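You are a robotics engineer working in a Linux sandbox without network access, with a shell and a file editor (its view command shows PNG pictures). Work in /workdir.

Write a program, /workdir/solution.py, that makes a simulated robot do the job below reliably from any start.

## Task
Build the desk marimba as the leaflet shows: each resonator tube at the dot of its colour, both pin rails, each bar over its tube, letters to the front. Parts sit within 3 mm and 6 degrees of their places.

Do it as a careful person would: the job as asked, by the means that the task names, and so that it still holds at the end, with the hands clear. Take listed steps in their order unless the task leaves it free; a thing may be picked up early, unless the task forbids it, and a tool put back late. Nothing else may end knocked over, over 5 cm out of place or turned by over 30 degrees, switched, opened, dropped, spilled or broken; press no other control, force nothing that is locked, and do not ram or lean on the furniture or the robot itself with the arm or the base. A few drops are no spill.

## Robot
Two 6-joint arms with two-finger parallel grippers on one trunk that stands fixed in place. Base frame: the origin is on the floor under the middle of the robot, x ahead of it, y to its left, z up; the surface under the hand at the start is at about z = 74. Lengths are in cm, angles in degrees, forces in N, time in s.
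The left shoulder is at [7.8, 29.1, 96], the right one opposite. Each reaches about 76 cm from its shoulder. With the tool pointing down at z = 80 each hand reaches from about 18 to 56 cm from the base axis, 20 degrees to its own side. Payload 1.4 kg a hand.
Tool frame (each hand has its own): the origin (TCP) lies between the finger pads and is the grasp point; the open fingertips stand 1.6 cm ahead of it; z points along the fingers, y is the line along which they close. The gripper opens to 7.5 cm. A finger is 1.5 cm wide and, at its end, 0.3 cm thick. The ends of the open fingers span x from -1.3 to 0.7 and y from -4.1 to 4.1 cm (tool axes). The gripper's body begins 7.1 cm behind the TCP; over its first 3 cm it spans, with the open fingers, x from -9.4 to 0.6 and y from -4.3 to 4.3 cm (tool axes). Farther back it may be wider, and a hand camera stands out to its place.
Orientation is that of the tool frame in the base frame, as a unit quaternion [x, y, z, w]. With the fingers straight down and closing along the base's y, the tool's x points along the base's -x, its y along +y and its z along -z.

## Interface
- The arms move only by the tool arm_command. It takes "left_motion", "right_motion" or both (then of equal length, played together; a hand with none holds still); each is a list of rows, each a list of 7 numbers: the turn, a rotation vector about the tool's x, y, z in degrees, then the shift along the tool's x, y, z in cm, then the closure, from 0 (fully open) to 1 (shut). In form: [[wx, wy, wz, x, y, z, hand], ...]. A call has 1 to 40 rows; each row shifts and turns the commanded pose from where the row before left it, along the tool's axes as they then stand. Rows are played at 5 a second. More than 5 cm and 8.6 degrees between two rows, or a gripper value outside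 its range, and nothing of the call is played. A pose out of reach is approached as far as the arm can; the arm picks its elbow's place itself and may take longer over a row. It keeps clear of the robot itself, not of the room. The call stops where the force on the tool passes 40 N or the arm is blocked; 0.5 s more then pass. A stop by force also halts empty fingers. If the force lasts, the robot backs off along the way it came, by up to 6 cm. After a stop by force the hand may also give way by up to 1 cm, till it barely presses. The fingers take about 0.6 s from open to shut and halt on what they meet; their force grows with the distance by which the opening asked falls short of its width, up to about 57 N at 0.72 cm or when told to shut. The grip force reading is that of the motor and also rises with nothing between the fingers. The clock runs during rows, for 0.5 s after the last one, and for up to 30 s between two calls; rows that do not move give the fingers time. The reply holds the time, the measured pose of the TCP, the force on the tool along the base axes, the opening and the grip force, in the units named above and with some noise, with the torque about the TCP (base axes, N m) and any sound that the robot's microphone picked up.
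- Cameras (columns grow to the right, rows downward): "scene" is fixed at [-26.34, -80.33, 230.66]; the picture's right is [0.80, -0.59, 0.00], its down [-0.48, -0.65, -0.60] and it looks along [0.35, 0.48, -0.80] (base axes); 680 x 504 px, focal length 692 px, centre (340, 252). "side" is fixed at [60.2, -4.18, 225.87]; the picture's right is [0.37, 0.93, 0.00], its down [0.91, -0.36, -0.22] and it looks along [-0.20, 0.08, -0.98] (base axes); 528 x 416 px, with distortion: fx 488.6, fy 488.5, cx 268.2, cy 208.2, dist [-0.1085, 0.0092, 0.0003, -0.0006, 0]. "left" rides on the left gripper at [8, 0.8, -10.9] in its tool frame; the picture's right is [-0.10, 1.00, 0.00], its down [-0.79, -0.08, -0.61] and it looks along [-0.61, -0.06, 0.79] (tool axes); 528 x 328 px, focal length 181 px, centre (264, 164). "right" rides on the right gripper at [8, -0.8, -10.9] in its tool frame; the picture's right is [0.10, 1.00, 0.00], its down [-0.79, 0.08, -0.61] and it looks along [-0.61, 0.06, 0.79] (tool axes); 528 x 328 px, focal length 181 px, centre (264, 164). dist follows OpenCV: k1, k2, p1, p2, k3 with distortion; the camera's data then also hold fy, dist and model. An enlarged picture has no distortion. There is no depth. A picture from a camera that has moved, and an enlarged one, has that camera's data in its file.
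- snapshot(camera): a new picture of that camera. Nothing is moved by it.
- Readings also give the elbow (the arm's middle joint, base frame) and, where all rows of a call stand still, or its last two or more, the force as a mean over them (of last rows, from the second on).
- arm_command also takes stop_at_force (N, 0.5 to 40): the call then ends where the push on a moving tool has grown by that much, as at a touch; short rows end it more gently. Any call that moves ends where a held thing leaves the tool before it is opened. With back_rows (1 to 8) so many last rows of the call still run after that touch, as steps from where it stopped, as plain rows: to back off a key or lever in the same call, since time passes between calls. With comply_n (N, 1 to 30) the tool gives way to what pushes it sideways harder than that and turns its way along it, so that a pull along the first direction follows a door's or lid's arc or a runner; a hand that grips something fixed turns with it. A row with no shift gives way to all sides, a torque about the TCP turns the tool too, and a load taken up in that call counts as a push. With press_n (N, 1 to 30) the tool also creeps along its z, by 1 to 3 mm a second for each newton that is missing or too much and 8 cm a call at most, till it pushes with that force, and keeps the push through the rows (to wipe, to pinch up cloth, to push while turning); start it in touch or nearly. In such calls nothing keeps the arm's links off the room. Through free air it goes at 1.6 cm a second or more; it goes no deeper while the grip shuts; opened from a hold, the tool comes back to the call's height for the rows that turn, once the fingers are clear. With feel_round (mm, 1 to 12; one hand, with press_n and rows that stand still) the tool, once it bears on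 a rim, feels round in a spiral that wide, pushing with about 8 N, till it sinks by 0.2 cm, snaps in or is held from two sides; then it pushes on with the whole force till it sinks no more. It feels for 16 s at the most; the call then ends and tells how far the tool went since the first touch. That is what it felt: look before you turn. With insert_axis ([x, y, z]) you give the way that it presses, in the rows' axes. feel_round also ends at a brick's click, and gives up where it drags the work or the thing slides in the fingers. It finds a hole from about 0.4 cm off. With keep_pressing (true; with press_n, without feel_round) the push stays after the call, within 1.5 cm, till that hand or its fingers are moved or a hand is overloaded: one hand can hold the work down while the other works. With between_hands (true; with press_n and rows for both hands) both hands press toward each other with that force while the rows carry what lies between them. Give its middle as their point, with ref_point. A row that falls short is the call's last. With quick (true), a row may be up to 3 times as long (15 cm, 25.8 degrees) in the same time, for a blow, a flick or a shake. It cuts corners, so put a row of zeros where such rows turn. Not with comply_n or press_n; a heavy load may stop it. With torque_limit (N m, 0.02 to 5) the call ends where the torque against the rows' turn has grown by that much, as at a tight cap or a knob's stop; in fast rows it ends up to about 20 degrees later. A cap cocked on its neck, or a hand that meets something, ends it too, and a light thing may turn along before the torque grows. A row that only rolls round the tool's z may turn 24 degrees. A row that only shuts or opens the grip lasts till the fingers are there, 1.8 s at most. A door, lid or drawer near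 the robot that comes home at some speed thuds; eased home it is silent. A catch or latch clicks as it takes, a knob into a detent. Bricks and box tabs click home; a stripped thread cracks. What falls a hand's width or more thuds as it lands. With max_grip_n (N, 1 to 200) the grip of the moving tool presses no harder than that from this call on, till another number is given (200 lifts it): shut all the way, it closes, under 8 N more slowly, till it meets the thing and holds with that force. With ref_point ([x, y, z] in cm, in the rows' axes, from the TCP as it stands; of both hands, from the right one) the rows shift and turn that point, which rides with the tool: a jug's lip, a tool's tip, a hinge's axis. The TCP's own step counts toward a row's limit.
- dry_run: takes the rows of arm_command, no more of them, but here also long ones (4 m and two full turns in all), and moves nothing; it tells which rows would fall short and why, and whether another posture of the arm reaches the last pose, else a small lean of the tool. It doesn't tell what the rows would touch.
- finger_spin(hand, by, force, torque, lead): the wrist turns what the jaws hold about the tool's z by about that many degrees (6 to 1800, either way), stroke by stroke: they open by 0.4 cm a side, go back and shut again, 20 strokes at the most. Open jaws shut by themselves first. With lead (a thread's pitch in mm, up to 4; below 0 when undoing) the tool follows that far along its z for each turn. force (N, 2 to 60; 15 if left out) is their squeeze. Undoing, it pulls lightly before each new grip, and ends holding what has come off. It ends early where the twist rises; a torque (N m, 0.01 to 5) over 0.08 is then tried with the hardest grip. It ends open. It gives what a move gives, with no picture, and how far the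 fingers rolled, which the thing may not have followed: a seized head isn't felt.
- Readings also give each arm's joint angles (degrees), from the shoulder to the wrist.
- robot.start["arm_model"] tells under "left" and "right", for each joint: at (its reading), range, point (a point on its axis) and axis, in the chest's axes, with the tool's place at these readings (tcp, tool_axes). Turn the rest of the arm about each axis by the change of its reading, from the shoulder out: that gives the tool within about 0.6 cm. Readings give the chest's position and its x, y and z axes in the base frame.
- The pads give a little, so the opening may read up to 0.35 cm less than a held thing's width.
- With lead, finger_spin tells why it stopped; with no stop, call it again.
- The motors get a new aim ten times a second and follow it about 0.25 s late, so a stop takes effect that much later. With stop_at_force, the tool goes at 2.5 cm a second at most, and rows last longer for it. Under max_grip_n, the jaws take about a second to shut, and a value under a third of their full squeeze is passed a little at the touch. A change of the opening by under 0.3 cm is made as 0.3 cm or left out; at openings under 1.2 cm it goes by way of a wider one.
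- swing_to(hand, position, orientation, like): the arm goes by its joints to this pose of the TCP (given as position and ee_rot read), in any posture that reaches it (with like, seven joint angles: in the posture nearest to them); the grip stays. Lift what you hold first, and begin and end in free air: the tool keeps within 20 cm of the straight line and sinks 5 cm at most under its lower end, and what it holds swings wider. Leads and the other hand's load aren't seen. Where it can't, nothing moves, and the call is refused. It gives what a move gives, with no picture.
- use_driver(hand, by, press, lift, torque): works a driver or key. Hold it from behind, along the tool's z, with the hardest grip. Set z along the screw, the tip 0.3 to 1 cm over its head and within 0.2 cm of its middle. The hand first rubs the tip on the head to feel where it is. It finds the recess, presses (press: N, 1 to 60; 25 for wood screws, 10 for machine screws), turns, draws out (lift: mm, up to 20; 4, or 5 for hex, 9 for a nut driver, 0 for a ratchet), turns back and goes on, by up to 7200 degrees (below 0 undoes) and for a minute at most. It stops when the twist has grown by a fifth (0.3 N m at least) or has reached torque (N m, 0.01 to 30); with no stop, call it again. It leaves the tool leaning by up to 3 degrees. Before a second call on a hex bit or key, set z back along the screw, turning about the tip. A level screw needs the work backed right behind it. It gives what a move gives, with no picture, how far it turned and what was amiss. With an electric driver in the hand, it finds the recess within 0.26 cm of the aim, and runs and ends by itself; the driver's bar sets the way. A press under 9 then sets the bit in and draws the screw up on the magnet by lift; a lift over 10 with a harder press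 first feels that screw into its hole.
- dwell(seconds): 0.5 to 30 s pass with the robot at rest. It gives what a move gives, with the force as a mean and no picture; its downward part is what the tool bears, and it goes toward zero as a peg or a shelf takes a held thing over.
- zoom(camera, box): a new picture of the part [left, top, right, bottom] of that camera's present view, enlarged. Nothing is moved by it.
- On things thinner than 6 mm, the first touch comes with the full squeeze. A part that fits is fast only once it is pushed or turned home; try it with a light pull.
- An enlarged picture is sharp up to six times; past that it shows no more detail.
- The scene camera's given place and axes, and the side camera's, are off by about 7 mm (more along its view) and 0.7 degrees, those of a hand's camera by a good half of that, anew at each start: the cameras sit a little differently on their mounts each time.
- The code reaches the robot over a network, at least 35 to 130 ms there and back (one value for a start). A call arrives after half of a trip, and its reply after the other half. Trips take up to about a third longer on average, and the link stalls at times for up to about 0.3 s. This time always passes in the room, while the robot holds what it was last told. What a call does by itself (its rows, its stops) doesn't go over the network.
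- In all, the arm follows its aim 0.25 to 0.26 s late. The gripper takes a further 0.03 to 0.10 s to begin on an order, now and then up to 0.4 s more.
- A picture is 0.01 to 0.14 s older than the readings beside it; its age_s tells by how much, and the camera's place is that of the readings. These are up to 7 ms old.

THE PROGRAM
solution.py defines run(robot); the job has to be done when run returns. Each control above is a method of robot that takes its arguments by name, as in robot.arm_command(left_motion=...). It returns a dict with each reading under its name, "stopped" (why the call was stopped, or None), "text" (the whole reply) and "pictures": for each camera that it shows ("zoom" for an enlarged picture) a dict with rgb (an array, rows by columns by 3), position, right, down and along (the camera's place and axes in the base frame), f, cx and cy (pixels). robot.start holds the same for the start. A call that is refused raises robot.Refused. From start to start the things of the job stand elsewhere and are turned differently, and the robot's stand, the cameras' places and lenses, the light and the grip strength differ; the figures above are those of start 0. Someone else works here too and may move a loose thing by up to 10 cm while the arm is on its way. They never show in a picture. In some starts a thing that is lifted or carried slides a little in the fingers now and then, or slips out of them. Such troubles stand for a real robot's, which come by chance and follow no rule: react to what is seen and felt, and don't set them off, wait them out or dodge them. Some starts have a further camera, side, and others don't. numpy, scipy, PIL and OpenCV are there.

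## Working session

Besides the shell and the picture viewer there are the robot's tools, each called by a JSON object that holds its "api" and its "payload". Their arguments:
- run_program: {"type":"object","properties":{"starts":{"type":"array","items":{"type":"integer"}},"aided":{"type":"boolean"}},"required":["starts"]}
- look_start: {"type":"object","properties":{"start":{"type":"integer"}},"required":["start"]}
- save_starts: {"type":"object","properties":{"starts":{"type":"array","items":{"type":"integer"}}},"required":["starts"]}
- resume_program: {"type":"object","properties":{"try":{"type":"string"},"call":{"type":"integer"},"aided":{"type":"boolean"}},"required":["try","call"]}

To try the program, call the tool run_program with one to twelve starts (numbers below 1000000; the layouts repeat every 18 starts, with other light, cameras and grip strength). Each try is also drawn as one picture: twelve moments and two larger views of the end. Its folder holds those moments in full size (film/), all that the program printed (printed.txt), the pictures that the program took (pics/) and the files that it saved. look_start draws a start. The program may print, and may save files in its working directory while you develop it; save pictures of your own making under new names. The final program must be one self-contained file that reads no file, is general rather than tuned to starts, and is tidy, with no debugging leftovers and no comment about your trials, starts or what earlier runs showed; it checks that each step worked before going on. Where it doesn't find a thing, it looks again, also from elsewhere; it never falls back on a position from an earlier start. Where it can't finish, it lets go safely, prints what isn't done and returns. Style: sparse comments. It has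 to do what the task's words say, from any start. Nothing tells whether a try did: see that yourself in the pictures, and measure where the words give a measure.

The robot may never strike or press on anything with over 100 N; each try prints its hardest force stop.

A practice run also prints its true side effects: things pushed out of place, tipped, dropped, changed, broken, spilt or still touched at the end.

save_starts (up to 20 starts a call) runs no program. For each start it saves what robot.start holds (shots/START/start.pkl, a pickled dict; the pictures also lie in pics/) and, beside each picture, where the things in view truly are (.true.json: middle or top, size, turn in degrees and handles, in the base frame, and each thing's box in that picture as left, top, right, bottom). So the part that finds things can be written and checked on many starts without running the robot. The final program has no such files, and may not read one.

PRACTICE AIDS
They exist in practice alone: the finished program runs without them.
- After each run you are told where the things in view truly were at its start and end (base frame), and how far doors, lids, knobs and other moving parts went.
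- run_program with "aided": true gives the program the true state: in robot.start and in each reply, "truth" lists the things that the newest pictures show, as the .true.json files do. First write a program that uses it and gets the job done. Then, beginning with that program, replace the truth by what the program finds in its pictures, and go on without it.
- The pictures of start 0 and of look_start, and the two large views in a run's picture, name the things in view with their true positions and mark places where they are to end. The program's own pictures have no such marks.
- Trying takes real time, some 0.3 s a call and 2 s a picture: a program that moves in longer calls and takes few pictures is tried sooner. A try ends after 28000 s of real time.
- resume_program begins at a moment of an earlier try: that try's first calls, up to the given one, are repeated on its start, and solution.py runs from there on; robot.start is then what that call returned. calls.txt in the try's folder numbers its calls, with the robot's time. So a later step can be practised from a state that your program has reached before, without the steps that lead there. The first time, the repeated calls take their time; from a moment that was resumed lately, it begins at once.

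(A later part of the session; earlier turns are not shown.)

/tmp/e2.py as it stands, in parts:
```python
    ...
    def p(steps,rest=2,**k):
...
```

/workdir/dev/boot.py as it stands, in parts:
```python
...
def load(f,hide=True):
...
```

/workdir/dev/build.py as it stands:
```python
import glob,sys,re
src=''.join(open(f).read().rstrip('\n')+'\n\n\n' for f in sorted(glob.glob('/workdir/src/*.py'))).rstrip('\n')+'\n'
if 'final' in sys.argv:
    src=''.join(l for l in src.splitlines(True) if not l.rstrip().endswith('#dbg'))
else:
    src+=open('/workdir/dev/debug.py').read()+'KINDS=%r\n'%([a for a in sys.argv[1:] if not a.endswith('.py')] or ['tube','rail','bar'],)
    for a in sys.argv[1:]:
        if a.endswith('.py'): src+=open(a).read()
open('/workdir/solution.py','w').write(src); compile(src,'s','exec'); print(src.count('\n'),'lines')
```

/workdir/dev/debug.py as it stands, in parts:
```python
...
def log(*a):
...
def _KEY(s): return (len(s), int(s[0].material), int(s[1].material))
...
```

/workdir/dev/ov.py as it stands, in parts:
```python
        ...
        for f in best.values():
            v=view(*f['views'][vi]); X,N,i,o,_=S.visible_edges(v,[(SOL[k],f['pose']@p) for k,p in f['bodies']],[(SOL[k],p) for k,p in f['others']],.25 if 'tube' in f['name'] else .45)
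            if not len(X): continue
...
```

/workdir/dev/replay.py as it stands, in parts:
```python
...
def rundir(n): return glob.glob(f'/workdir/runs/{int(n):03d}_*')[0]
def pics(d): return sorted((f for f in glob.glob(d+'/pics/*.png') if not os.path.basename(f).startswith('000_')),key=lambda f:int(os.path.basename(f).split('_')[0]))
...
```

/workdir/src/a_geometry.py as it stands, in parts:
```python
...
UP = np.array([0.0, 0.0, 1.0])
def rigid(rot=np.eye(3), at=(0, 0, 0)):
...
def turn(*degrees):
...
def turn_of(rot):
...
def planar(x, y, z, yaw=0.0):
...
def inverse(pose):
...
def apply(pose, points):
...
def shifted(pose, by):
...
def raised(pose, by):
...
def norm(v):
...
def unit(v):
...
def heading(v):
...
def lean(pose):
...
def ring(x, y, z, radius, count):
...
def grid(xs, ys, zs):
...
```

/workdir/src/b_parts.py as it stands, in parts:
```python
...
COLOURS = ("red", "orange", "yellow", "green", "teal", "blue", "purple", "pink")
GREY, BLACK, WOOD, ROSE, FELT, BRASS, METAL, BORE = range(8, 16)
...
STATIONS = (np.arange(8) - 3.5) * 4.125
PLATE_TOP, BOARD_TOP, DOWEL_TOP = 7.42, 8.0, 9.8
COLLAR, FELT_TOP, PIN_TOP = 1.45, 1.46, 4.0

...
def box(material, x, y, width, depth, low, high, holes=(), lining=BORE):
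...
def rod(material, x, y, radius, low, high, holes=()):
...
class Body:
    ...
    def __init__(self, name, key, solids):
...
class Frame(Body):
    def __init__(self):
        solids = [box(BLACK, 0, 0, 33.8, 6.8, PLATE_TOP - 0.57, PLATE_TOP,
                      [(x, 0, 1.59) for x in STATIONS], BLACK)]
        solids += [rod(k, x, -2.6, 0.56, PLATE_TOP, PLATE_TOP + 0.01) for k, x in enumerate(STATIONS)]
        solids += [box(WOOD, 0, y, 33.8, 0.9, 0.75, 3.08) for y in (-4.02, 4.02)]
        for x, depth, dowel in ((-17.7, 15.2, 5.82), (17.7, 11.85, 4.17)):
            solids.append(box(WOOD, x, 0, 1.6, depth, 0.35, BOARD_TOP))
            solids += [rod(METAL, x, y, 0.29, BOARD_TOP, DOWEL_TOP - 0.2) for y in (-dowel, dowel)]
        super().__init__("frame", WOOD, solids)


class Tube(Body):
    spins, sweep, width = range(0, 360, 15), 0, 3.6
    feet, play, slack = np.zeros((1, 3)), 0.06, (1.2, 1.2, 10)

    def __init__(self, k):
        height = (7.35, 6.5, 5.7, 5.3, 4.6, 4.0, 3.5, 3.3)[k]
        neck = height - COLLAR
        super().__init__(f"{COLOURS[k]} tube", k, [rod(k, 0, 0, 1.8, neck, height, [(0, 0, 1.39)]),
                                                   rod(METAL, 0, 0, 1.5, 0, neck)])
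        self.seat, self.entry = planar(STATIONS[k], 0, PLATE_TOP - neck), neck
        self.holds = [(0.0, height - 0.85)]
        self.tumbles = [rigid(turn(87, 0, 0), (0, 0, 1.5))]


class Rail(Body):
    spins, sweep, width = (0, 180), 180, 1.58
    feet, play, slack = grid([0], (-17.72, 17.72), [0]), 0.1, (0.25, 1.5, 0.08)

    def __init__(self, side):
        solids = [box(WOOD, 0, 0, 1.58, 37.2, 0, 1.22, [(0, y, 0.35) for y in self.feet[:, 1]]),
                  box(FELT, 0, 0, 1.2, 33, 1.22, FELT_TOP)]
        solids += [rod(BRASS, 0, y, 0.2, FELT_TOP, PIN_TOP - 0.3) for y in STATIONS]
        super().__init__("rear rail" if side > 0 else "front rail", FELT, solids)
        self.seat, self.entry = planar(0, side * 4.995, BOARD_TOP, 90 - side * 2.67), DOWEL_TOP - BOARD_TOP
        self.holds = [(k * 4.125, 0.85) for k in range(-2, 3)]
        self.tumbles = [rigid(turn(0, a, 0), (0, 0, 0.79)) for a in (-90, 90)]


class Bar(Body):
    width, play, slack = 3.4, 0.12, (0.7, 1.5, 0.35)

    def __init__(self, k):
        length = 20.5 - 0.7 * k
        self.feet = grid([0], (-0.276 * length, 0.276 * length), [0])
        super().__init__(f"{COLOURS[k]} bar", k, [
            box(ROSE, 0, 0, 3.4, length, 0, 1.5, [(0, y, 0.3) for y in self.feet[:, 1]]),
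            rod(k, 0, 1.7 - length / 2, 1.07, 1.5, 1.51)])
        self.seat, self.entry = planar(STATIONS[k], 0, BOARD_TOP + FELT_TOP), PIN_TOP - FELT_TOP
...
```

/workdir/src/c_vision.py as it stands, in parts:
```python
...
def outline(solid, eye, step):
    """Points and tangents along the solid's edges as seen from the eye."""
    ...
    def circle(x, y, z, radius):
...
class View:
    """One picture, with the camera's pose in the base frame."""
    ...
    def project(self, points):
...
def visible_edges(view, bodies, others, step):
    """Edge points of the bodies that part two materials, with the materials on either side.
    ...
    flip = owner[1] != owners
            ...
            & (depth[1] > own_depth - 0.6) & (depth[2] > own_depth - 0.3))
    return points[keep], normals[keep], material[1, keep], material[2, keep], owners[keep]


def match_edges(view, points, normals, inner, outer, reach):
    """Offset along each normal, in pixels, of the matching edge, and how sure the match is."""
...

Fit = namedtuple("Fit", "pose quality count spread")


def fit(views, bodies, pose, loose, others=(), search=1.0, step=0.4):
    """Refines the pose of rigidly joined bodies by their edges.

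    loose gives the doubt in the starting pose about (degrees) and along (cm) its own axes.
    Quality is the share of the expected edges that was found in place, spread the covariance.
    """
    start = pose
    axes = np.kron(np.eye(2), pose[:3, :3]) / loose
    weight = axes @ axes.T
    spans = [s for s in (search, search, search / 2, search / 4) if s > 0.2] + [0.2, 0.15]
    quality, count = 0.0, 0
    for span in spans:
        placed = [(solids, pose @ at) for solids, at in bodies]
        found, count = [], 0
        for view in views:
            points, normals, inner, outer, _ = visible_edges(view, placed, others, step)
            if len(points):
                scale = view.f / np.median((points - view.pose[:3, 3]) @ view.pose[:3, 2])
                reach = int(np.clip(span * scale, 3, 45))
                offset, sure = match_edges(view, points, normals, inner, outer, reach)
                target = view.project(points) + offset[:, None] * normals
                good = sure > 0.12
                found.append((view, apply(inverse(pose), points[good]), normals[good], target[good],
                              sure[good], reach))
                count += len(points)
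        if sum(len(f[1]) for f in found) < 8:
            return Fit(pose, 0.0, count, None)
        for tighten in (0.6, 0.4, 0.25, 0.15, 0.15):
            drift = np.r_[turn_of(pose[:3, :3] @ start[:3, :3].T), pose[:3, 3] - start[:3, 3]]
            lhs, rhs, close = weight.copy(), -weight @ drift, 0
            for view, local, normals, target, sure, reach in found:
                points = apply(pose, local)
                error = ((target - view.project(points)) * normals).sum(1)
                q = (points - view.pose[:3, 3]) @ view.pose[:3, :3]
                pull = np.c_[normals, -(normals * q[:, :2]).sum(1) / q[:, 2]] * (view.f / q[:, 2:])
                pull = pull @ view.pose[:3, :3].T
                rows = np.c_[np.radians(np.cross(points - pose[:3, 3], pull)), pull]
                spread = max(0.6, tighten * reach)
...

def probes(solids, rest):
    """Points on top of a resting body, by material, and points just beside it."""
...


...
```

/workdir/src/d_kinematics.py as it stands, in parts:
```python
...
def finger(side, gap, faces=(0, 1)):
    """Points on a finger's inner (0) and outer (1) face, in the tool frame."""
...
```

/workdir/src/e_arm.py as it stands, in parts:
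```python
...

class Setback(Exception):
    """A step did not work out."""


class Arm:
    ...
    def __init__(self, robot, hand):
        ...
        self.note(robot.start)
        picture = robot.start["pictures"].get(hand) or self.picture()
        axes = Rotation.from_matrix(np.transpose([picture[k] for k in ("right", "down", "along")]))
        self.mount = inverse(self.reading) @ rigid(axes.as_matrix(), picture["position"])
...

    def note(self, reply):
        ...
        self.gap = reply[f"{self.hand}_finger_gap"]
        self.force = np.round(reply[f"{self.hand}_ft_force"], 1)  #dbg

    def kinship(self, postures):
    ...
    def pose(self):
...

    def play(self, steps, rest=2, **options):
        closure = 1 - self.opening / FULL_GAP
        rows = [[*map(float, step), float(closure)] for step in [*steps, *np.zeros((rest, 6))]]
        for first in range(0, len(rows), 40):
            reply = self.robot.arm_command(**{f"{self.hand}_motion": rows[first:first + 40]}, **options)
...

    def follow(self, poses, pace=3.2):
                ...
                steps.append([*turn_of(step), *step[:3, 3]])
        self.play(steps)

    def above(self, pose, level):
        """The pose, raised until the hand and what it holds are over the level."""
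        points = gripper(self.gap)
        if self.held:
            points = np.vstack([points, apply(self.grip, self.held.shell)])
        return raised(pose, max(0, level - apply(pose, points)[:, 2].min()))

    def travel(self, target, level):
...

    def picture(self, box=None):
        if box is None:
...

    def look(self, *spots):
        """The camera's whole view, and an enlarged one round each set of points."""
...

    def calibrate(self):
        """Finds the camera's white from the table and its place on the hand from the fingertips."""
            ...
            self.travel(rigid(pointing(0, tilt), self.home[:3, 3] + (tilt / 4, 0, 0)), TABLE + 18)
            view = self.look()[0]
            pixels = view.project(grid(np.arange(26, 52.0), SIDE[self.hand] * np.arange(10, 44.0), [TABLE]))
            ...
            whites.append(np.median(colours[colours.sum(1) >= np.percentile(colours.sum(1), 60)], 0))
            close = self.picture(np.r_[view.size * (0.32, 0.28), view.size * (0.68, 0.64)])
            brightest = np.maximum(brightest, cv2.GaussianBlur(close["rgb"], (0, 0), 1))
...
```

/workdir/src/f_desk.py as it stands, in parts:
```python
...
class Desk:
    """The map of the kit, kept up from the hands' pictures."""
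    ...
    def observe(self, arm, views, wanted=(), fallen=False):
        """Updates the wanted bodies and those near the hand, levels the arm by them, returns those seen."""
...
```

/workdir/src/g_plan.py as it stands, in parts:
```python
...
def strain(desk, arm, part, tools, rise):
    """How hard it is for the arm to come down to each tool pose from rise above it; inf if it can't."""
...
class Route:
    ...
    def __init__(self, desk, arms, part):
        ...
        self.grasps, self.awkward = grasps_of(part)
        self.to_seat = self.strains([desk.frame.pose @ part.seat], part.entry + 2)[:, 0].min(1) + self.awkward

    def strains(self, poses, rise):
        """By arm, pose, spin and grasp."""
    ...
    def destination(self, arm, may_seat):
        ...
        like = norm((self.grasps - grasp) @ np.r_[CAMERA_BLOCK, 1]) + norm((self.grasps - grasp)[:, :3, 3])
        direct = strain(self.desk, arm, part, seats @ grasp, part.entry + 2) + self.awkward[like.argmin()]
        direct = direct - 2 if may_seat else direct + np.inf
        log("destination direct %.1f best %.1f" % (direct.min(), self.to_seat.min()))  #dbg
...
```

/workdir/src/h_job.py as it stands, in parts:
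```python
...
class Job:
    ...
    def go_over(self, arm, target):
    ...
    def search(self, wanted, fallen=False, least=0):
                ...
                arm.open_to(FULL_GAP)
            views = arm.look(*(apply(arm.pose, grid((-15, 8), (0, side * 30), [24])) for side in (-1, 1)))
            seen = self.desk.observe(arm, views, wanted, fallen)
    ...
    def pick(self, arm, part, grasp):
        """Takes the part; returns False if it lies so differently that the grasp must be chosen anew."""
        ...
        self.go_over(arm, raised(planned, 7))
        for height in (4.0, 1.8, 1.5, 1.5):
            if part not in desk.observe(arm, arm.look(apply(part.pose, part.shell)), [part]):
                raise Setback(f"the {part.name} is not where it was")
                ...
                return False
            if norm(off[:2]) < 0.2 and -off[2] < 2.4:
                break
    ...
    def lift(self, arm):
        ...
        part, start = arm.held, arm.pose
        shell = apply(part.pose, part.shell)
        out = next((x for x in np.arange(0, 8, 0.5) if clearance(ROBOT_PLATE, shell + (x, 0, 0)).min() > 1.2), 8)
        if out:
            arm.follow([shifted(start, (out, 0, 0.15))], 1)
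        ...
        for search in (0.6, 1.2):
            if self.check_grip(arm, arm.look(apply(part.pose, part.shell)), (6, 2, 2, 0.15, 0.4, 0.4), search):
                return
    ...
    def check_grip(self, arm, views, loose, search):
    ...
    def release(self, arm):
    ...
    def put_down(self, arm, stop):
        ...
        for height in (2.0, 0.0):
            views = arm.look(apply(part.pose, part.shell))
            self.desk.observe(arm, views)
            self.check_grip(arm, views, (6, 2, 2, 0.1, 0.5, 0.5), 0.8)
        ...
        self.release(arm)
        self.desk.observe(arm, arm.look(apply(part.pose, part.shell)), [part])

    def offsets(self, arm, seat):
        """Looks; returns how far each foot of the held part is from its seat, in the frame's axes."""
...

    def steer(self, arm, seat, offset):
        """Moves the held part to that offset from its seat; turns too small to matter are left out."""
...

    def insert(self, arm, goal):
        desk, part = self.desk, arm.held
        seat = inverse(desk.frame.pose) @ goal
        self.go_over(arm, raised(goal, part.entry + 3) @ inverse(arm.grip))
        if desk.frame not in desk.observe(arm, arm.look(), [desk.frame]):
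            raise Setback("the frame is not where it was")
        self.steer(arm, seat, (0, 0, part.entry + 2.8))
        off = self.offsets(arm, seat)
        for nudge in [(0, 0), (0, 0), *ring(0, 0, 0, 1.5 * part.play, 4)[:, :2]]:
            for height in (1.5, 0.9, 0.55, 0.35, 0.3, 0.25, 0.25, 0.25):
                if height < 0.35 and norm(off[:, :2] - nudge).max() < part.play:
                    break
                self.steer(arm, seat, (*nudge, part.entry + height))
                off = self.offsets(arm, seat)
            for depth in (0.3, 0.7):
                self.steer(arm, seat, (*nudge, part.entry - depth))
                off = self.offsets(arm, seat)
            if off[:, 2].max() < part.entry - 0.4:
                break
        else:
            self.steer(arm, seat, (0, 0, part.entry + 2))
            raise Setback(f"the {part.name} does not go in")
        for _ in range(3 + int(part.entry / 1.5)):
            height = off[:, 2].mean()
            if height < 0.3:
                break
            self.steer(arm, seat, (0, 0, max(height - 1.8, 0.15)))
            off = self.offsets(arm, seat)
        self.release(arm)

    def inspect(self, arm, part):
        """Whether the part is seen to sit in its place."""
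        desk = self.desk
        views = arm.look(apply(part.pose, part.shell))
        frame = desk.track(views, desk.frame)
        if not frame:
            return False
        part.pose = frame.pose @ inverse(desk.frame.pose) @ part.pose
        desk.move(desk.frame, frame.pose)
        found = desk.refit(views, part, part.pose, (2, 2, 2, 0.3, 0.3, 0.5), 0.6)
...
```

View /tmp/a.png

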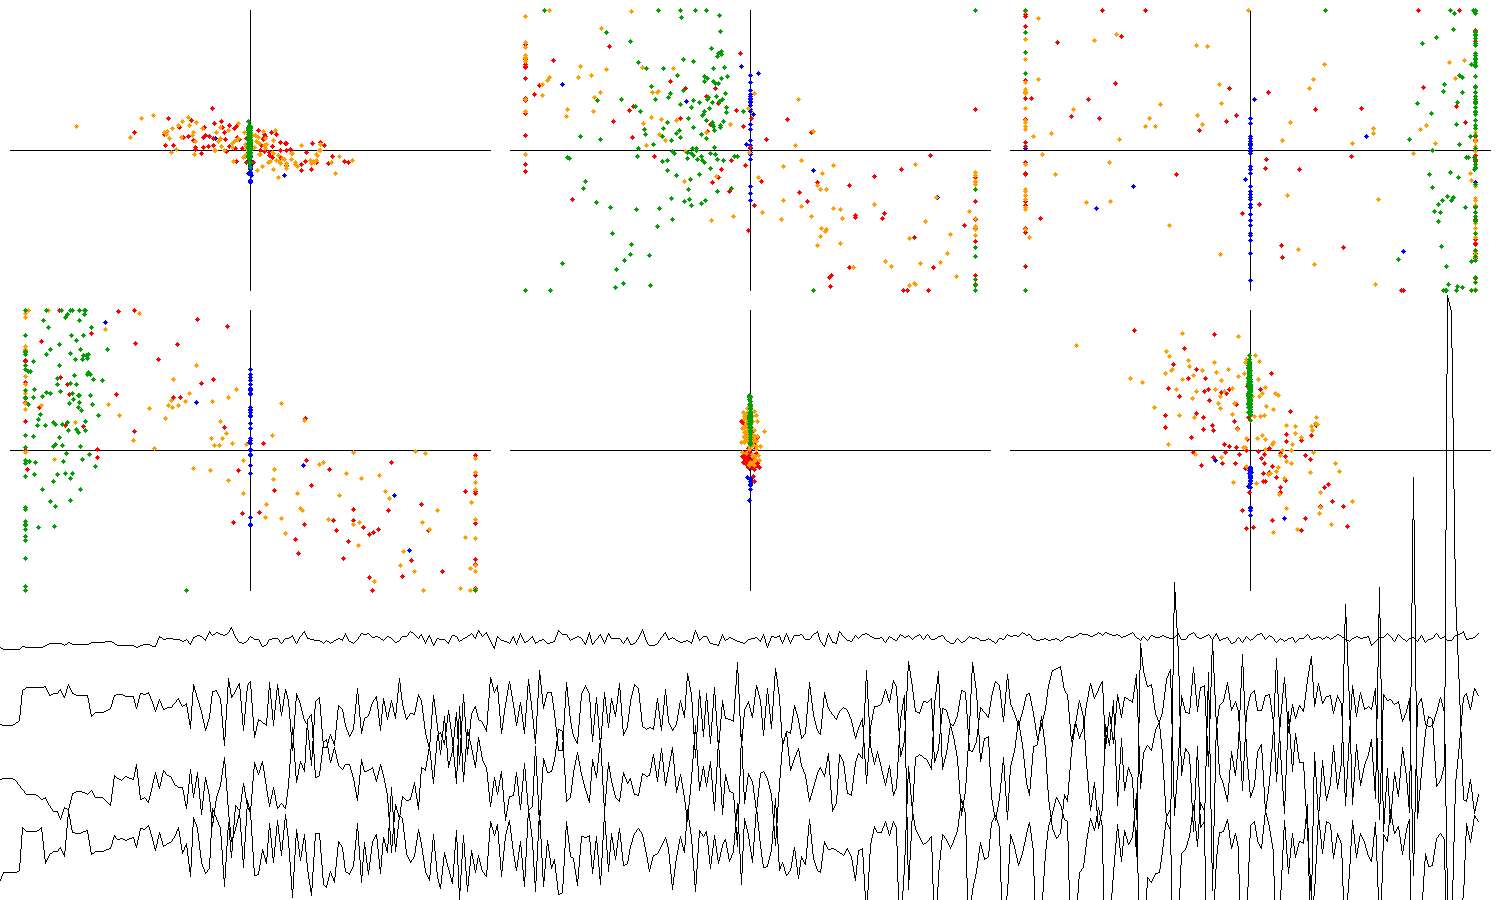

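```bash
cd /workdir; python3 dev/build.py; cat > dev/cal.py <<'EOF'
import sys,pickle,cv2,numpy as np,builtins
sys.path[:0]=['/workdir','/workdir/dev']
from replay import *; from solution import *; import solution as S
from scipy.spatial import cKDTree
print=builtins.print
D=Desk(); BODY={b.name:b for b in [D.frame,*D.parts]}; SOL={S._KEY(b.solids):b.solids for b in BODY.values()}
def sol(k): return SOL.get(k) or next(v for q,v in SOL.items() if q[1]==k[1])
def records(n,pick):
    d=rundir(n); P=pics(d); F=pickle.load(open(d+'/fits.pkl','rb')); start,rec=pickle.load(open(d+'/rec.pkl','rb'))
    meta={p['number']:p for _,_,r in rec for p in r['pictures'].values()}
    def view(n,pose,white,hidden):
        v=View({**meta[n],'rgb':cv2.imread(P[n])[:,:,::-1]},pose,white)
        for h in hidden: cv2.fillConvexPoly(v.free,h,0)
        return v
    for f in pick(F):
        yield dict(f,views=[view(*v) for v in f['views']],others=[(sol(k),p) for k,p in f['others']],bodies=[(sol(k),p) for k,p in f['bodies']])
def bundle(model,P,G,free,spans=(.25,.2,.15,.1,.1)):
    P=dict(P)
    for span in spans:
        m=len(free); n=m+6*len(G); A=np.diag([10.]*m+[.1]*(n-m)); b=np.zeros(n); E=[]
        for gi,g in enumerate(G):
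            T=g['pose']; sl=np.r_[np.arange(m),m+6*gi+np.arange(6)]
            for v in g['views'][1:]:
                X,N,a,o,_=visible_edges(v,[(model(P,g['name']),T)],g['others'],.3)
                if len(X)<5: continue
                sc=v.f/np.median((X-v.pose[:3,3])@v.pose[:3,2]); reach=max(3,int(span*sc))
                off,su=match_edges(v,X,N,a,o,reach); px=v.project(X); J=[]; eye=apply(inverse(T),v.pose[:3,3])
                for k in free:
                    Q=dict(P);Q[k]+=1e-5; X2=apply(T,np.vstack([outline(s,eye,.3)[0] for s in model(Q,g['name'])]))
                    d,ix=cKDTree(X2).query(X); J.append(np.where(d<1e-3,((v.project(X2[ix])-px)*N).sum(1)/1e-5,0))
                for e in np.eye(6)*1e-4:
                    J.append(((v.project((X-T[:3,3])@turn(e[:3]).T+T[:3,3]+e[3:])-px)*N).sum(1)/1e-4)
                J=np.array(J).T; w=(su>.12)*su/(1+(off/max(.7,.4*reach))**2)**1.5
                A[np.ix_(sl,sl)]+=J.T@(J*w[:,None]); b[sl]+=J.T@(w*off); E+=list(off[su>.12])
        x=np.linalg.solve(A,b)
        for k,d in zip(free,x): P[k]+=d
        for gi,g in enumerate(G):
            e=x[m+6*gi:][:6]; g['pose']=rigid(turn(e[:3])@g['pose'][:3,:3],g['pose'][:3,3]+e[3:])
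    sd=np.sqrt(np.diag(np.linalg.inv(A)))
    print('med err',np.median(np.abs(E)).round(2),'mean',np.mean(np.clip(E,-1,1)).round(2),' '.join(f'{k}={P[k]:.3f}({s:.3f})' for k,s in zip(free,sd)))
    return P
EOF
cat > /tmp/k1.py <<'EOF'
exec(open('/workdir/dev/cal.py').read())
def tube(p,name):
    k=COLOURS.index(name.split()[0]); H=BODY[name].high[2]; h=[(0,0,p['ri'])]
    return [rod(k,0,0,p['Rt'],H-.09,H,h),rod(k,0,0,1.8,H-p['ch'],H-.09,h),rod(METAL,0,0,p['r'],0,H-p['ch'])]
G=list(records(7,lambda F:[f for f in F if 'tube' in f['name'] and f['q']>.85 and f['n']>110][::4]))
print(len(G)); P=bundle(tube,dict(Rt=1.7,ri=1.39,ch=1.4,r=1.48),G,['Rt','ri','ch','r'])
calls=[102,162,218,322,387,529,656,718]
for c in calls:
    fr,tu=list(records(7,lambda F:[f for f in F if f['call']==c][-2:]))
    r=fit(tu['views'],[(tube(P,tu['name']),np.eye(4))],tu['pose'],(9,9,9,1,1,1),tu['others'],.3,.25)
    o=inverse(fr['pose'])@r.pose; print(tu['name'],apply(o,(0,0,BODY[tu['name']].high[2])),lean(o).round(2),round(r.quality,2))
def frame(p,name):
    X=(np.arange(8)-3.5)*p['pitch']
    S=[box(BLACK,0,0,2*p['ei'],p['pw'],p['pz']-p['pt'],p['pz'],[(x,0,p['hr']) for x in X],BLACK)]
    S+=[rod(k,X[k],p['dy'],p['dr'],p['pz']+p['dz'],p['pz']+p['dz']+.01) for k in range(8)]
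    S+=[box(WOOD,s*(18.5+p['ei'])/2,0,18.5-p['ei'],w,p['e0'],8) for s,w in((-1,p['w0']),(1,p['w1']))]
    S+=[box(WOOD,0,s*p['sy'],2*p['ei'],p['sw'],p['s0'],p['s1']) for s in(-1,1)]
    S+=[rod(METAL,a*p['dx'],s*p['d0' if a<0 else 'd1'],p['dwr'],8,p['dh']) for s in(-1,1) for a in(-1,1)]
    return S
FP=dict(pitch=4.125,pw=6.8,pz=7.42,pt=.57,hr=1.59,dy=-2.6,dr=.56,dz=0.001,ei=16.9,w0=15.2,w1=11.85,e0=.35,d0=5.82,d1=4.17,dx=17.7,dwr=.29,dh=9.6,sy=4.02,sw=.9,s0=.75,s1=3.08)
G=list(records(7,lambda F:[f for f in F if f['name']=='frame' and f['q']>.68 and f['n']>300][::4]))
print(len(G)); P=bundle(frame,FP,G,list(FP))
EOF
time python3 /tmp/k1.py
```

```text
1369 lines
41
med err 0.12 mean -0.0 Rt=1.747(0.005) ri=1.382(0.003) ch=1.442(0.012) r=1.522(0.009)
red tube [-14.5   -0.     8.63] 0.73 1.0
orange tube [-10.33   0.     8.74] 1.53 0.97
yellow tube [-6.2  -0.09  8.73] 1.46 1.0
green tube [-1.99  0.16  8.75] 0.79 1.0
teal tube [ 2.1  -0.08  8.76] 0.28 1.0
blue tube [6.11 0.12 8.76] 0.78 0.92
purple tube [10.35  0.04  8.73] 0.83 0.99
pink tube [14.5  -0.03  8.71] 0.33 0.99
37
med err 0.14 mean 0.01 pitch=4.111(0.002) pw=6.786(0.006) pz=7.419(0.010) pt=0.505(0.013) hr=1.577(0.003) dy=-2.605(0.003) dr=0.559(0.001) dz=0.068(0.007) ei=16.772(0.006) w0=15.135(0.012) w1=11.825(0.013) e0=0.406(0.016) d0=5.827(0.015) d1=4.141(0.013) dx=17.641(0.009) dwr=0.299(0.006) dh=9.600(0.316) sy=4.025(0.003) sw=0.930(0.005) s0=0.884(0.021) s1=3.171(0.017)
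real	0m16.356s
user	0m16.415s
sys	0m0.260s
```

```bash
cd /workdir; python3 - <<'EOF'
import re
s=open('/workdir/src/b_parts.py').read()
s=s.replace("* 4.125\nPLATE","* 4.11\nPLATE").replace("= 7.42, 8.0, 9.8","= 7.4, 8.0, 9.8").replace("= 1.45, 1.46, 4.0","= 1.42, 1.46, 4.0")
i=s.index("        solids = [box(BLACK"); j=s.index('        super().__init__("frame"')
s=s[:i]+'''        solids = [box(BLACK, 0, 0, 33.55, 6.8, PLATE_TOP - 0.5, PLATE_TOP,
                      [(x, 0, 1.58) for x in STATIONS], BLACK)]
        solids += [rod(k, x, -2.6, 0.56, PLATE_TOP, PLATE_TOP + 0.06) for k, x in enumerate(STATIONS)]
        solids += [box(WOOD, 0, y, 33.55, 0.93, 0.85, 3.15) for y in (-4.02, 4.02)]
        for x, depth, dowel in ((-DOWEL_X, 15.15, 5.82), (DOWEL_X, 11.83, 4.15)):
            solids.append(box(WOOD, x, 0, 1.73, depth, 0.4, BOARD_TOP))
            solids += [rod(METAL, x, y, 0.3, BOARD_TOP, DOWEL_TOP - 0.2) for y in (-dowel, dowel)]
'''+s[j:]
s=s.replace("PLATE_TOP, BOARD_TOP, DOWEL_TOP = 7.4, 8.0, 9.8","PLATE_TOP, BOARD_TOP, DOWEL_TOP, DOWEL_X = 7.4, 8.0, 9.8, 17.64")
s=s.replace('''        neck = height - COLLAR
        super().__init__(f"{COLOURS[k]} tube", k, [rod(k, 0, 0, 1.8, neck, height, [(0, 0, 1.39)]),
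                                                   rod(METAL, 0, 0, 1.5, 0, neck)])
''','''        neck, bore = height - COLLAR, [(0, 0, 1.38)]
        super().__init__(f"{COLOURS[k]} tube", k, [rod(k, 0, 0, 1.745, height - 0.09, height, bore),
                                                   rod(k, 0, 0, 1.8, neck, height - 0.09, bore),
                                                   rod(METAL, 0, 0, 1.5, 0, neck)])
''')
s=s.replace("(-17.72, 17.72)","(-DOWEL_X, DOWEL_X)").replace("1.58, 37.2,","1.58, 37.0,").replace("k * 4.125","k * 4.11").replace("side * 4.995, BOARD_TOP, 90 - side * 2.67","side * 4.985, BOARD_TOP, 90 - side * 2.71")
s=s.replace("feet, play, slack = np.zeros((1, 3)), 0.06, (1.2, 1.2, 10)","feet, play = np.zeros((1, 3)), 0.08")
s=s.replace("feet, play, slack = grid([0], (-DOWEL_X, DOWEL_X), [0]), 0.1, (0.25, 1.5, 0.08)","feet, play = grid([0], (-DOWEL_X, DOWEL_X), [0]), 0.1")
s=s.replace("width, play, slack = 3.4, 0.12, (0.7, 1.5, 0.35)","width, play = 3.4, 0.12")
open('/workdir/src/b_parts.py','w').write(s)

s=open('/workdir/src/c_vision.py').read()
i=s.index("Fit = namedtuple"); j=s.index("def probes")
s=s[:i]+'''Fit = namedtuple("Fit", "pose quality count spread")


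def fit(views, bodies, pose, loose, others, search, step):
    """Refines the pose of rigidly joined bodies by their edges.

    loose gives the doubt in the starting pose about (degrees) and along (cm) its own axes.
    Quality is the share of the expected edges that was found in place, and is low as well
    if those are missing that fix the body in some one direction. Spread is the covariance.
    """
    start = pose
    axes = np.kron(np.eye(2), pose[:3, :3]) / loose
    weight = axes @ axes.T
    for span in [s for s in (search, search, search / 2, search / 4) if s > 0.2] + [0.2, 0.15]:
        placed, edges = [(solids, pose @ at) for solids, at in bodies], []
        for view in views:
            points, normals, inner, outer = visible_edges(view, placed, others, step)
            if len(points):
                scale = view.f / np.median((points - view.pose[:3, 3]) @ view.pose[:3, 2])
                reach = int(np.clip(span * scale, 3, 45))
                offset, sure = match_edges(view, points, normals, inner, outer, reach)
                target = view.project(points) + offset[:, None] * normals
                edges.append((view, apply(inverse(pose), points), normals, target, sure * (sure > 0.12), reach))
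        if sum(np.count_nonzero(edge[4]) for edge in edges) < 8:
            return Fit(pose, 0.0, 0, None)
        for tighten in (0.6, 0.4, 0.25, 0.15, 0.15):
            drift = np.r_[turn_of(pose[:3, :3] @ start[:3, :3].T), pose[:3, 3] - start[:3, 3]]
            lhs, rhs, pulls, close = weight.copy(), -weight @ drift, [], []
            for view, local, normals, target, sure, reach in edges:
                points = apply(pose, local)
                error = ((target - view.project(points)) * normals).sum(1)
                q = (points - view.pose[:3, 3]) @ view.pose[:3, :3]
                pull = np.c_[normals, -(normals * q[:, :2]).sum(1) / q[:, 2]] * (view.f / q[:, 2:])
                pull = pull @ view.pose[:3, :3].T
                rows = np.c_[np.radians(np.cross(points - pose[:3, 3], pull)), pull]
                spread = max(0.6, tighten * reach)
                w = sure / (1 + (error / spread) ** 2) ** 1.5 / (1 + spread ** 2)
                lhs += rows.T @ (rows * w[:, None])
                rhs += rows.T @ (w * error)
                pulls.append(unit(pull))
                close.append((sure > 0) & (np.abs(error) < np.maximum(1.0, 0.07 * view.f / q[:, 2])))
            change = np.linalg.solve(lhs, rhs)
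            pose = rigid(turn(change[:3]) @ pose[:3, :3], pose[:3, 3] + change[3:])
    pulls, close = np.vstack(pulls), np.concatenate(close)
    shares = np.linalg.solve(pulls.T @ pulls + 2 * np.eye(3), pulls[close].T @ pulls[close] + np.eye(3))
    return Fit(pose, min(close.mean(), 1.4 * np.linalg.eigvals(shares).real.min()), len(close), np.linalg.inv(lhs))


'''+s[j:]
s=s.replace("material[2, keep], owners[keep]","material[2, keep]")
open('/workdir/src/c_vision.py','w').write(s)
for f in ('dev/cal.py','dev/ov.py'):
    s=open(f).read().replace("X,N,a,o,_=","X,N,a,o=").replace("X,N,i,o,_=","X,N,i,o="); 
    s=s.replace("next(v for q,v in SOL.items() if q[1]==k[1])","next(v for q,v in SOL.items() if q[1]==k[1] and q[1]<8)")
    open(f,'w').write(s)
EOF
python3 dev/build.py; cat > /tmp/k2.py <<'EOF'
exec(open('/workdir/dev/cal.py').read())
for name in ('rail','frame','tube','bar'):
  o=[]
  for g in records(7,lambda F:[f for f in F if name in f['name'] and f['q']>.55 and f['n']>40][::{'rail':3,'frame':12,'tube':20,'bar':8}[name]]):
    b=BODY[g['name']]; r=fit(g['views'],g['bodies'],g['pose'],(4,4,4,1,1,1),g['others'],.3,.4)
    o.append('%.2f>%.2f'%(g['q'],r.quality)+('(%.0f,%.1f)'%(lean(r.pose),r.pose[2,3]-74) if name=='rail' else ''))
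  print(name,*o)
EOF
python3 /tmp/k2.py
```

```text
1367 lines
rail 0.87>0.81(1,2.0) 0.59>0.10(1,1.4) 0.87>0.81(1,2.0) 0.69>0.40(6,1.8) 0.69>0.36(3,1.8) 0.94>0.81(5,1.0) 0.55>0.22(8,1.1) 0.67>0.22(9,0.7) 0.66>0.31(8,0.5) 0.91>0.73(3,1.3) 0.80>0.56(8,0.8) 0.80>0.72(3,0.7) 0.71>0.36(3,0.6) 0.68>0.05(2,0.3) 0.78>0.18(0,0.5) 0.82>0.83(6,1.6) 0.69>0.35(1,0.2) 0.91>0.81(0,0.2) 0.89>0.91(2,0.7) 0.91>0.89(3,1.2) 0.86>0.71(1,0.1) 0.95>0.88(3,0.6) 0.88>0.72(1,0.3) 0.89>0.89(4,0.4) 0.79>0.29(3,0.5) 0.89>0.83(5,0.3) 0.78>0.46(5,0.4) 0.71>0.34(3,0.9) 0.91>0.90(9,0.5) 0.89>0.56(7,1.4) 0.84>0.71(2,-0.1) 0.80>0.74(3,0.4) 0.91>0.85(8,0.4) 0.88>0.89(4,0.7) 0.87>0.59(8,0.4) 0.92>0.82(3,0.9) 0.93>0.93(7,0.4) 0.78>0.72(2,0.3) 0.94>0.93(7,0.4) 0.93>0.76(5,0.3) 0.66>0.52(2,0.7) 0.67>0.24(7,0.7) 0.96>0.72(2,0.2) 0.88>0.78(5,0.7) 0.95>0.91(8,0.6) 0.91>0.87(4,0.7)
frame 0.81>0.80 0.82>0.83 0.75>0.79 0.90>0.88 0.92>0.88 0.88>0.87 0.87>0.86 0.84>0.85 0.85>0.87 0.90>0.89 0.87>0.91 0.89>0.89 0.86>0.87 0.80>0.88 0.72>0.73 0.91>0.90
tube 0.82>0.71 0.99>0.83 0.94>0.70 0.90>0.70 0.91>0.90 0.98>0.95 0.92>0.88 0.91>0.90 0.88>0.81 0.74>0.72 0.85>0.81 0.88>0.86 0.91>0.87
bar 0.71>0.26 0.95>0.95 0.94>0.91 0.88>0.79 0.97>0.88 0.95>0.95 0.89>0.78 0.84>0.72 0.94>0.75
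```

```bash
cd /workdir; cat >> dev/cal.py <<'EOF'
def overlay(v,bodies,others=(),sc=1.6,step=.4):
    im=cv2.resize(np.clip(v.rgb*190,0,255).astype(np.uint8)[:,:,::-1],None,fx=sc,fy=sc,interpolation=cv2.INTER_CUBIC)
    X,N,i,o=visible_edges(v,bodies,others,step)
    if len(X):
        off,su=match_edges(v,X,N,i,o,3)
        for q,e,s in zip(v.project(X),off,su):
            cv2.circle(im,(int((q[0]*sc-.5)*16),int((q[1]*sc-.5)*16)),12,(0,255,0) if s>.12 and abs(e)<1.2 else (0,255,255) if s>.12 else (0,0,255),-1,cv2.LINE_AA,4)
    return im
def sheet(ims,cols,f='/tmp/a.png'):
    ims=list(ims)
    while len(ims)%cols: ims.append(ims[0]*0)
    cv2.imwrite(f,np.vstack([np.hstack(ims[i:i+cols]) for i in range(0,len(ims),cols)]))
EOF
cat > /tmp/k3.py <<'EOF'
exec(open('/workdir/dev/cal.py').read())
G=[]
for g in records(7,lambda F:[f for f in F if 'rail' in f['name'] and f['q']>.85 and f['n']>200]):
    r=fit(g['views'],g['bodies'],g['pose'],(4,4,4,1,1,1),g['others'],.3,.4); g['pose']=r.pose
    if r.quality>.75: G.append(g)
H=[g for g in G if lean(g['pose'])>5][::5][:4]
print([(g['call'],turn_of(planar(0,0,0,-heading(g['pose'][:3,0]))@g['pose'])) for g in H])
sheet([overlay(g['views'][1],[(g['bodies'][0][0],g['pose'])],g['others']) for g in H],2)
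def rail(p,n):
    return [box(WOOD,0,0,p['w'],37,0,p['h'],[(0,s*p['hy'],p['hr']) for s in(-1,1)]),box(FELT,0,0,p['fw'],p['fl'],p['h'],p['h']+p['fh'])]+[rod(BRASS,0,(k-3.5)*p['pitch'],p['pr'],p['h']+p['fh'],3.7) for k in range(8)]
RP=dict(w=1.58,h=1.22,hy=17.64,hr=.35,fw=1.2,fl=33,fh=.24,pitch=4.11,pr=.2)
bundle(rail,RP,G,list(RP)); print(np.array([lean(g['pose']) for g in G]).round(0))
EOF
python3 /tmp/k3.py
```

```text
[(68, array([-0.54,  5.32,  0.03])), (475, array([ 0.22, -8.78,  0.02])), (577, array([ 0.18,  6.62, -0.01]))]Traceback (most recent call last):
  File "/tmp/k3.py", line 8, in <module>
    sheet([overlay(g['views'][1],[(g['bodies'][0][0],g['pose'])],g['others']) for g in H],2)
                   ~~~~~~~~~~^^^
IndexError: list index out of range
```

View /tmp/a.png

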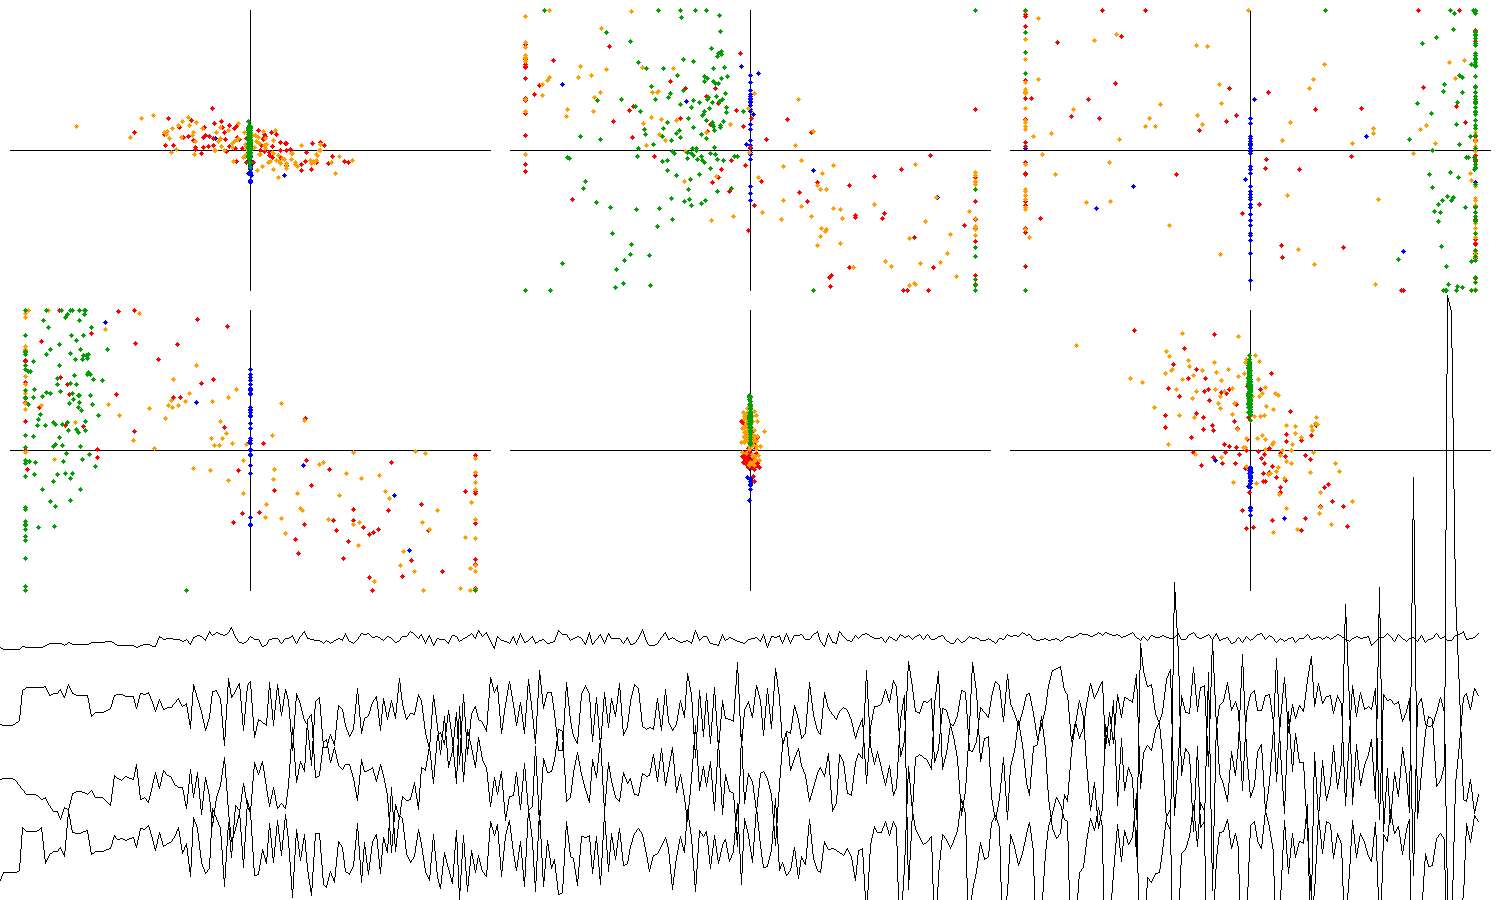

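```bash
cd /workdir; sed -i "s/overlay(g\['views'\]\[1\]/overlay(g['views'][0]/; s/\[::5\]\[:4\]/[::6][:2]/" /tmp/k3.py; sed -i "s/for v in g\['views'\]\[1:\]:/for v in g['views']:/" dev/cal.py; python3 /tmp/k3.py && echo ok
```

```text
[(68, array([-0.54,  5.32,  0.03])), (550, array([-0.26,  7.5 ,  0.02]))]
med err 0.11 mean -0.01 w=1.543(0.006) h=1.426(0.012) hy=17.574(0.012) hr=0.316(0.005) fw=1.152(0.005) fl=32.650(0.025) fh=0.202(0.010) pitch=4.094(0.004) pr=0.189(0.002)
[1. 1. 1. 1. 1. 1. 1. 2. 2. 1. 0. 0. 0. 1. 1. 1. 1. 1. 1. 1. 1. 1. 1. 1. 1. 1. 0. 0. 0. 0. 0. 0. 1. 1. 1. 1. 1.]
ok
```

```bash
cd /workdir; grep -h -A12 'marimba frame' shots/1/pics/000_side.true.json | tr -d ' \n' | cut -c1-300; echo; python3 - <<'EOF'
def sub(f,*pairs):
    s=open(f).read()
    for a,b in zip(pairs[::2],pairs[1::2]):
        if isinstance(a,tuple):
            i=s.index(a[0]); j=s.index(a[1],i); s=s[:i]+b+s[j:]
        else:
            assert a in s,a; s=s.replace(a,b)
    open(f,'w').write(s)
import inspect
open('/workdir/dev/ed.py','w').write('''def sub(f,*pairs):
    import glob
    f=glob.glob('/workdir/src/'+f+'_*.py')[0] if len(f)==1 else f
    s=open(f).read()
    for a,b in zip(pairs[::2],pairs[1::2]):
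        if isinstance(a,tuple):
            i=s.index(a[0]); j=s.index(a[1],i) if a[1] else len(s); s=s[:i]+b+s[j:]
        else:
            assert a in s,a; s=s.replace(a,b)
    open(f,'w').write(s)
''')
exec(open('/workdir/dev/ed.py').read())
sub('b',"* 4.11\n","* 4.1\n","k * 4.11, 0.85","k * 4.1, 0.9","17.64","17.58","1.42, 1.46, 4.0","1.42, 1.62, 4.2","33.55","33.45","15.15, 5.82","15.1, 5.81","11.83, 4.15","11.8, 4.14","4.985","4.975",
"1.58, 37.0, 0, 1.22, [(0, y, 0.35)","1.55, 36.9, 0, 1.42, [(0, y, 0.33)","1.2, 33, 1.22","1.16, 32.7, 1.42","(0, 180), 180, 1.58","(0, 180), 180, 1.55","0, y, 0.2, FELT","0, y, 0.19, FELT")
sub('e',
("        rows = [[*map","        for first"),'''        steps = np.diff(np.cumsum([np.zeros(6), *steps, *np.zeros((rest, 6))], 0).round(2), axis=0)
        rows = [[*step, float(closure)] for step in steps.round(2).tolist()]
''',
'''        self.force = np.round(reply[f"{self.hand}_ft_force"], 1)  #dbg
''','''        self.force = np.array(reply[f"{self.hand}_ft_force"])
''',
'''        self.play(steps)
''','''        self.play(steps)

    def settle(self, target, points, within, rounds=3):
        """Repeats a move in free air until the joints' friction leaves the tool's points close enough."""
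        for _ in range(rounds):
            self.follow([target], 1.2)
            if norm(apply(self.pose, points) - apply(target, points)).max() < within:
                break
''',
"def play(self, steps, rest=2,","def play(self, steps, rest=1,",
("    def look(self","    def calibrate"),'''    def look(self, *crops):
        """Views of the given parts of the camera's field."""
        tool = self.pose
        pad = grid((-0.15, 0.15), (-0.1, 0.1), (0.2,))
        hidden = [(finger(side, self.gap)[:, None] + pad).reshape(-1, 3) for side in (-1, 1)]
        hidden = [apply(tool, points) for points in hidden + [grid((-9.4, 1.5), (-4.8, 4.8), (-6.5, -12))]]
        return [View(self.picture(crop), tool @ self.mount, self.white, hidden) for crop in crops]

''',
("    def picture(self","    def look"),'''    def picture(self, crop):
        if crop == WHOLE:
            return self.robot.snapshot(camera=self.hand)["pictures"][self.hand]
        corners = [round(share * side) for share, side in zip(crop, 2 * self.size)]
        return self.robot.zoom(camera=self.hand, box=corners)["pictures"]["zoom"]

''',
"or self.picture()\n","or self.picture(WHOLE)\n        self.size = picture[\"rgb\"].shape[1::-1]\n",
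"self.look()[0]","self.look(WHOLE)[0]",
"self.picture(np.r_[view.size * (0.32, 0.28), view.size * (0.68, 0.64)])","self.picture(FINGERTIPS)",
'''

class Setback''','''
# Parts of a hand camera's field: left, top, right, bottom.
WHOLE, MIDDLE, FINGERTIPS = (0, 0, 1, 1), (0.17, 0, 0.83, 0.66), (0.32, 0.28, 0.68, 0.64)
HALVES = (0, 0, 0.54, 0.54), (0.46, 0, 1, 0.54)


class Setback''')
sub('g',"self.strains([desk.frame.pose @ part.seat], part.entry + 2)","self.strains([raised(desk.frame.pose @ part.seat, 0.4)], part.entry + 2)",
"strain(self.desk, arm, part, seats @ grasp, part.entry + 2) + self.awkward[like.argmin()]\n        direct = direct - 2 if may_seat else direct + np.inf",
"strain(self.desk, arm, part, planar(0, 0, 0.6) @ seats @ grasp, part.entry + 1)\n        direct += self.awkward[like.argmin()] - 2 if may_seat else np.inf")
sub('h',"arm.look(*(apply(arm.pose, grid((-15, 8), (0, side * 30), [24])) for side in (-1, 1)))","arm.look(WHOLE, *HALVES)",
"""        for height in (4.0, 1.8, 1.5, 1.5):
            if part not in desk.observe(arm, arm.look(apply(part.pose, part.shell)), [part]):""",
"""        for crop, height in ((WHOLE, 4.0), (WHOLE, 1.8), (MIDDLE, 1.5), (MIDDLE, 1.5)):
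            if part not in desk.observe(arm, arm.look(crop), [part]):""",
"norm(off[:2]) < 0.2 and","norm(off[:2]) < 0.3 and",
"self.check_grip(arm, arm.look(apply(part.pose, part.shell)),","self.check_grip(arm, arm.look(MIDDLE),",
"""            views = arm.look(apply(part.pose, part.shell))
            self.desk.observe""","""            views = arm.look(WHOLE)
            self.desk.observe""",
"self.desk.observe(arm, arm.look(apply(part.pose, part.shell)), [part])","self.desk.observe(arm, arm.look(WHOLE), [part])",
"""        shell = apply(part.pose, part.shell)
        views = arm.look(np.vstack([shell, shell - 2 * UP]))
""","""        views = arm.look(MIDDLE)
""",
"views = arm.look(apply(part.pose, part.shell))","views = arm.look(MIDDLE)",
("    def steer(","    def inspect"),'''    def insert(self, arm, goal):
        """Lowers the held part into its seat by sight; where it meets something, it lifts and aims anew."""
        desk, part = self.desk, arm.held
        seat = inverse(desk.frame.pose) @ goal
        self.go_over(arm, raised(goal, part.entry + 3.5) @ inverse(arm.grip))
        if desk.frame not in desk.observe(arm, arm.look(WHOLE), [desk.frame]):
            raise Setback("the frame is not where it was")

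        def tool_for(height):
            return desk.frame.pose @ shifted(seat, (*nudges[0], height)) @ inverse(arm.grip)

        nudges = [np.zeros(2), np.zeros(2), *ring(0, 0, 0, 1.5 * part.play, 4)[[0, 2, 1, 3], :2]]
        aim, waits, free = part.entry + 2.0, 0, arm.force[2]
        for _ in range(50):
            if aim > part.entry:
                arm.settle(tool_for(aim), apply(arm.grip, part.feet), 0.07 * max(1, 3 * (aim - part.entry)))
            else:
                arm.follow([tool_for(aim)], 0.8)
            off = self.offsets(arm, seat)
            height = off[:, 2].max()
            blocked = aim < part.entry and (height > aim + 0.45 or arm.force[2] > free + 9)
            if height < (0.65 if blocked else 0.35):
                return self.release(arm)
            if blocked:
                log("  BLOCKED")  #dbg
                arm.follow([raised(arm.pose, 1.2 + height - aim)], 1.2)
                aim, waits = min(height, part.entry) + 0.35, 0
                if len(nudges) == 1:
                    break
                nudges.pop(0)
            elif height > part.entry + 0.65:
                aim = part.entry + max(0.35, (height - part.entry) / 2 - 0.1)
            elif aim > part.entry and norm(off[:, :2] - nudges[0]).max() > part.play and waits < 3:
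                aim, waits = part.entry + 0.3 - 0.04 * waits, waits + 1
            else:
                aim = max(0.1, height - (0.8 if height > part.entry - 0.9 else 1.4))
        raise Setback(f"the {part.name} does not go in")

''')
EOF
python3 dev/build.py
```

```text
{"time_s":0.0,"things":[{"name":"marimbaframe","centre":[47.0,4.7,78.9],"size":[37.0,15.2,9.8],"yaw":-93.0,"tilt":0,"foot_top_z":[74.0,83.8],"box":[200,176,330,222]},{"name":"resonatortube","centre":[34.9,47.9,77.7],"size":[3.6,3.6,7.4],"yaw":-92.0,"tilt":0,"foot_top_z":[74.0,81.3],"box":[109,243,12

1373 lines
```

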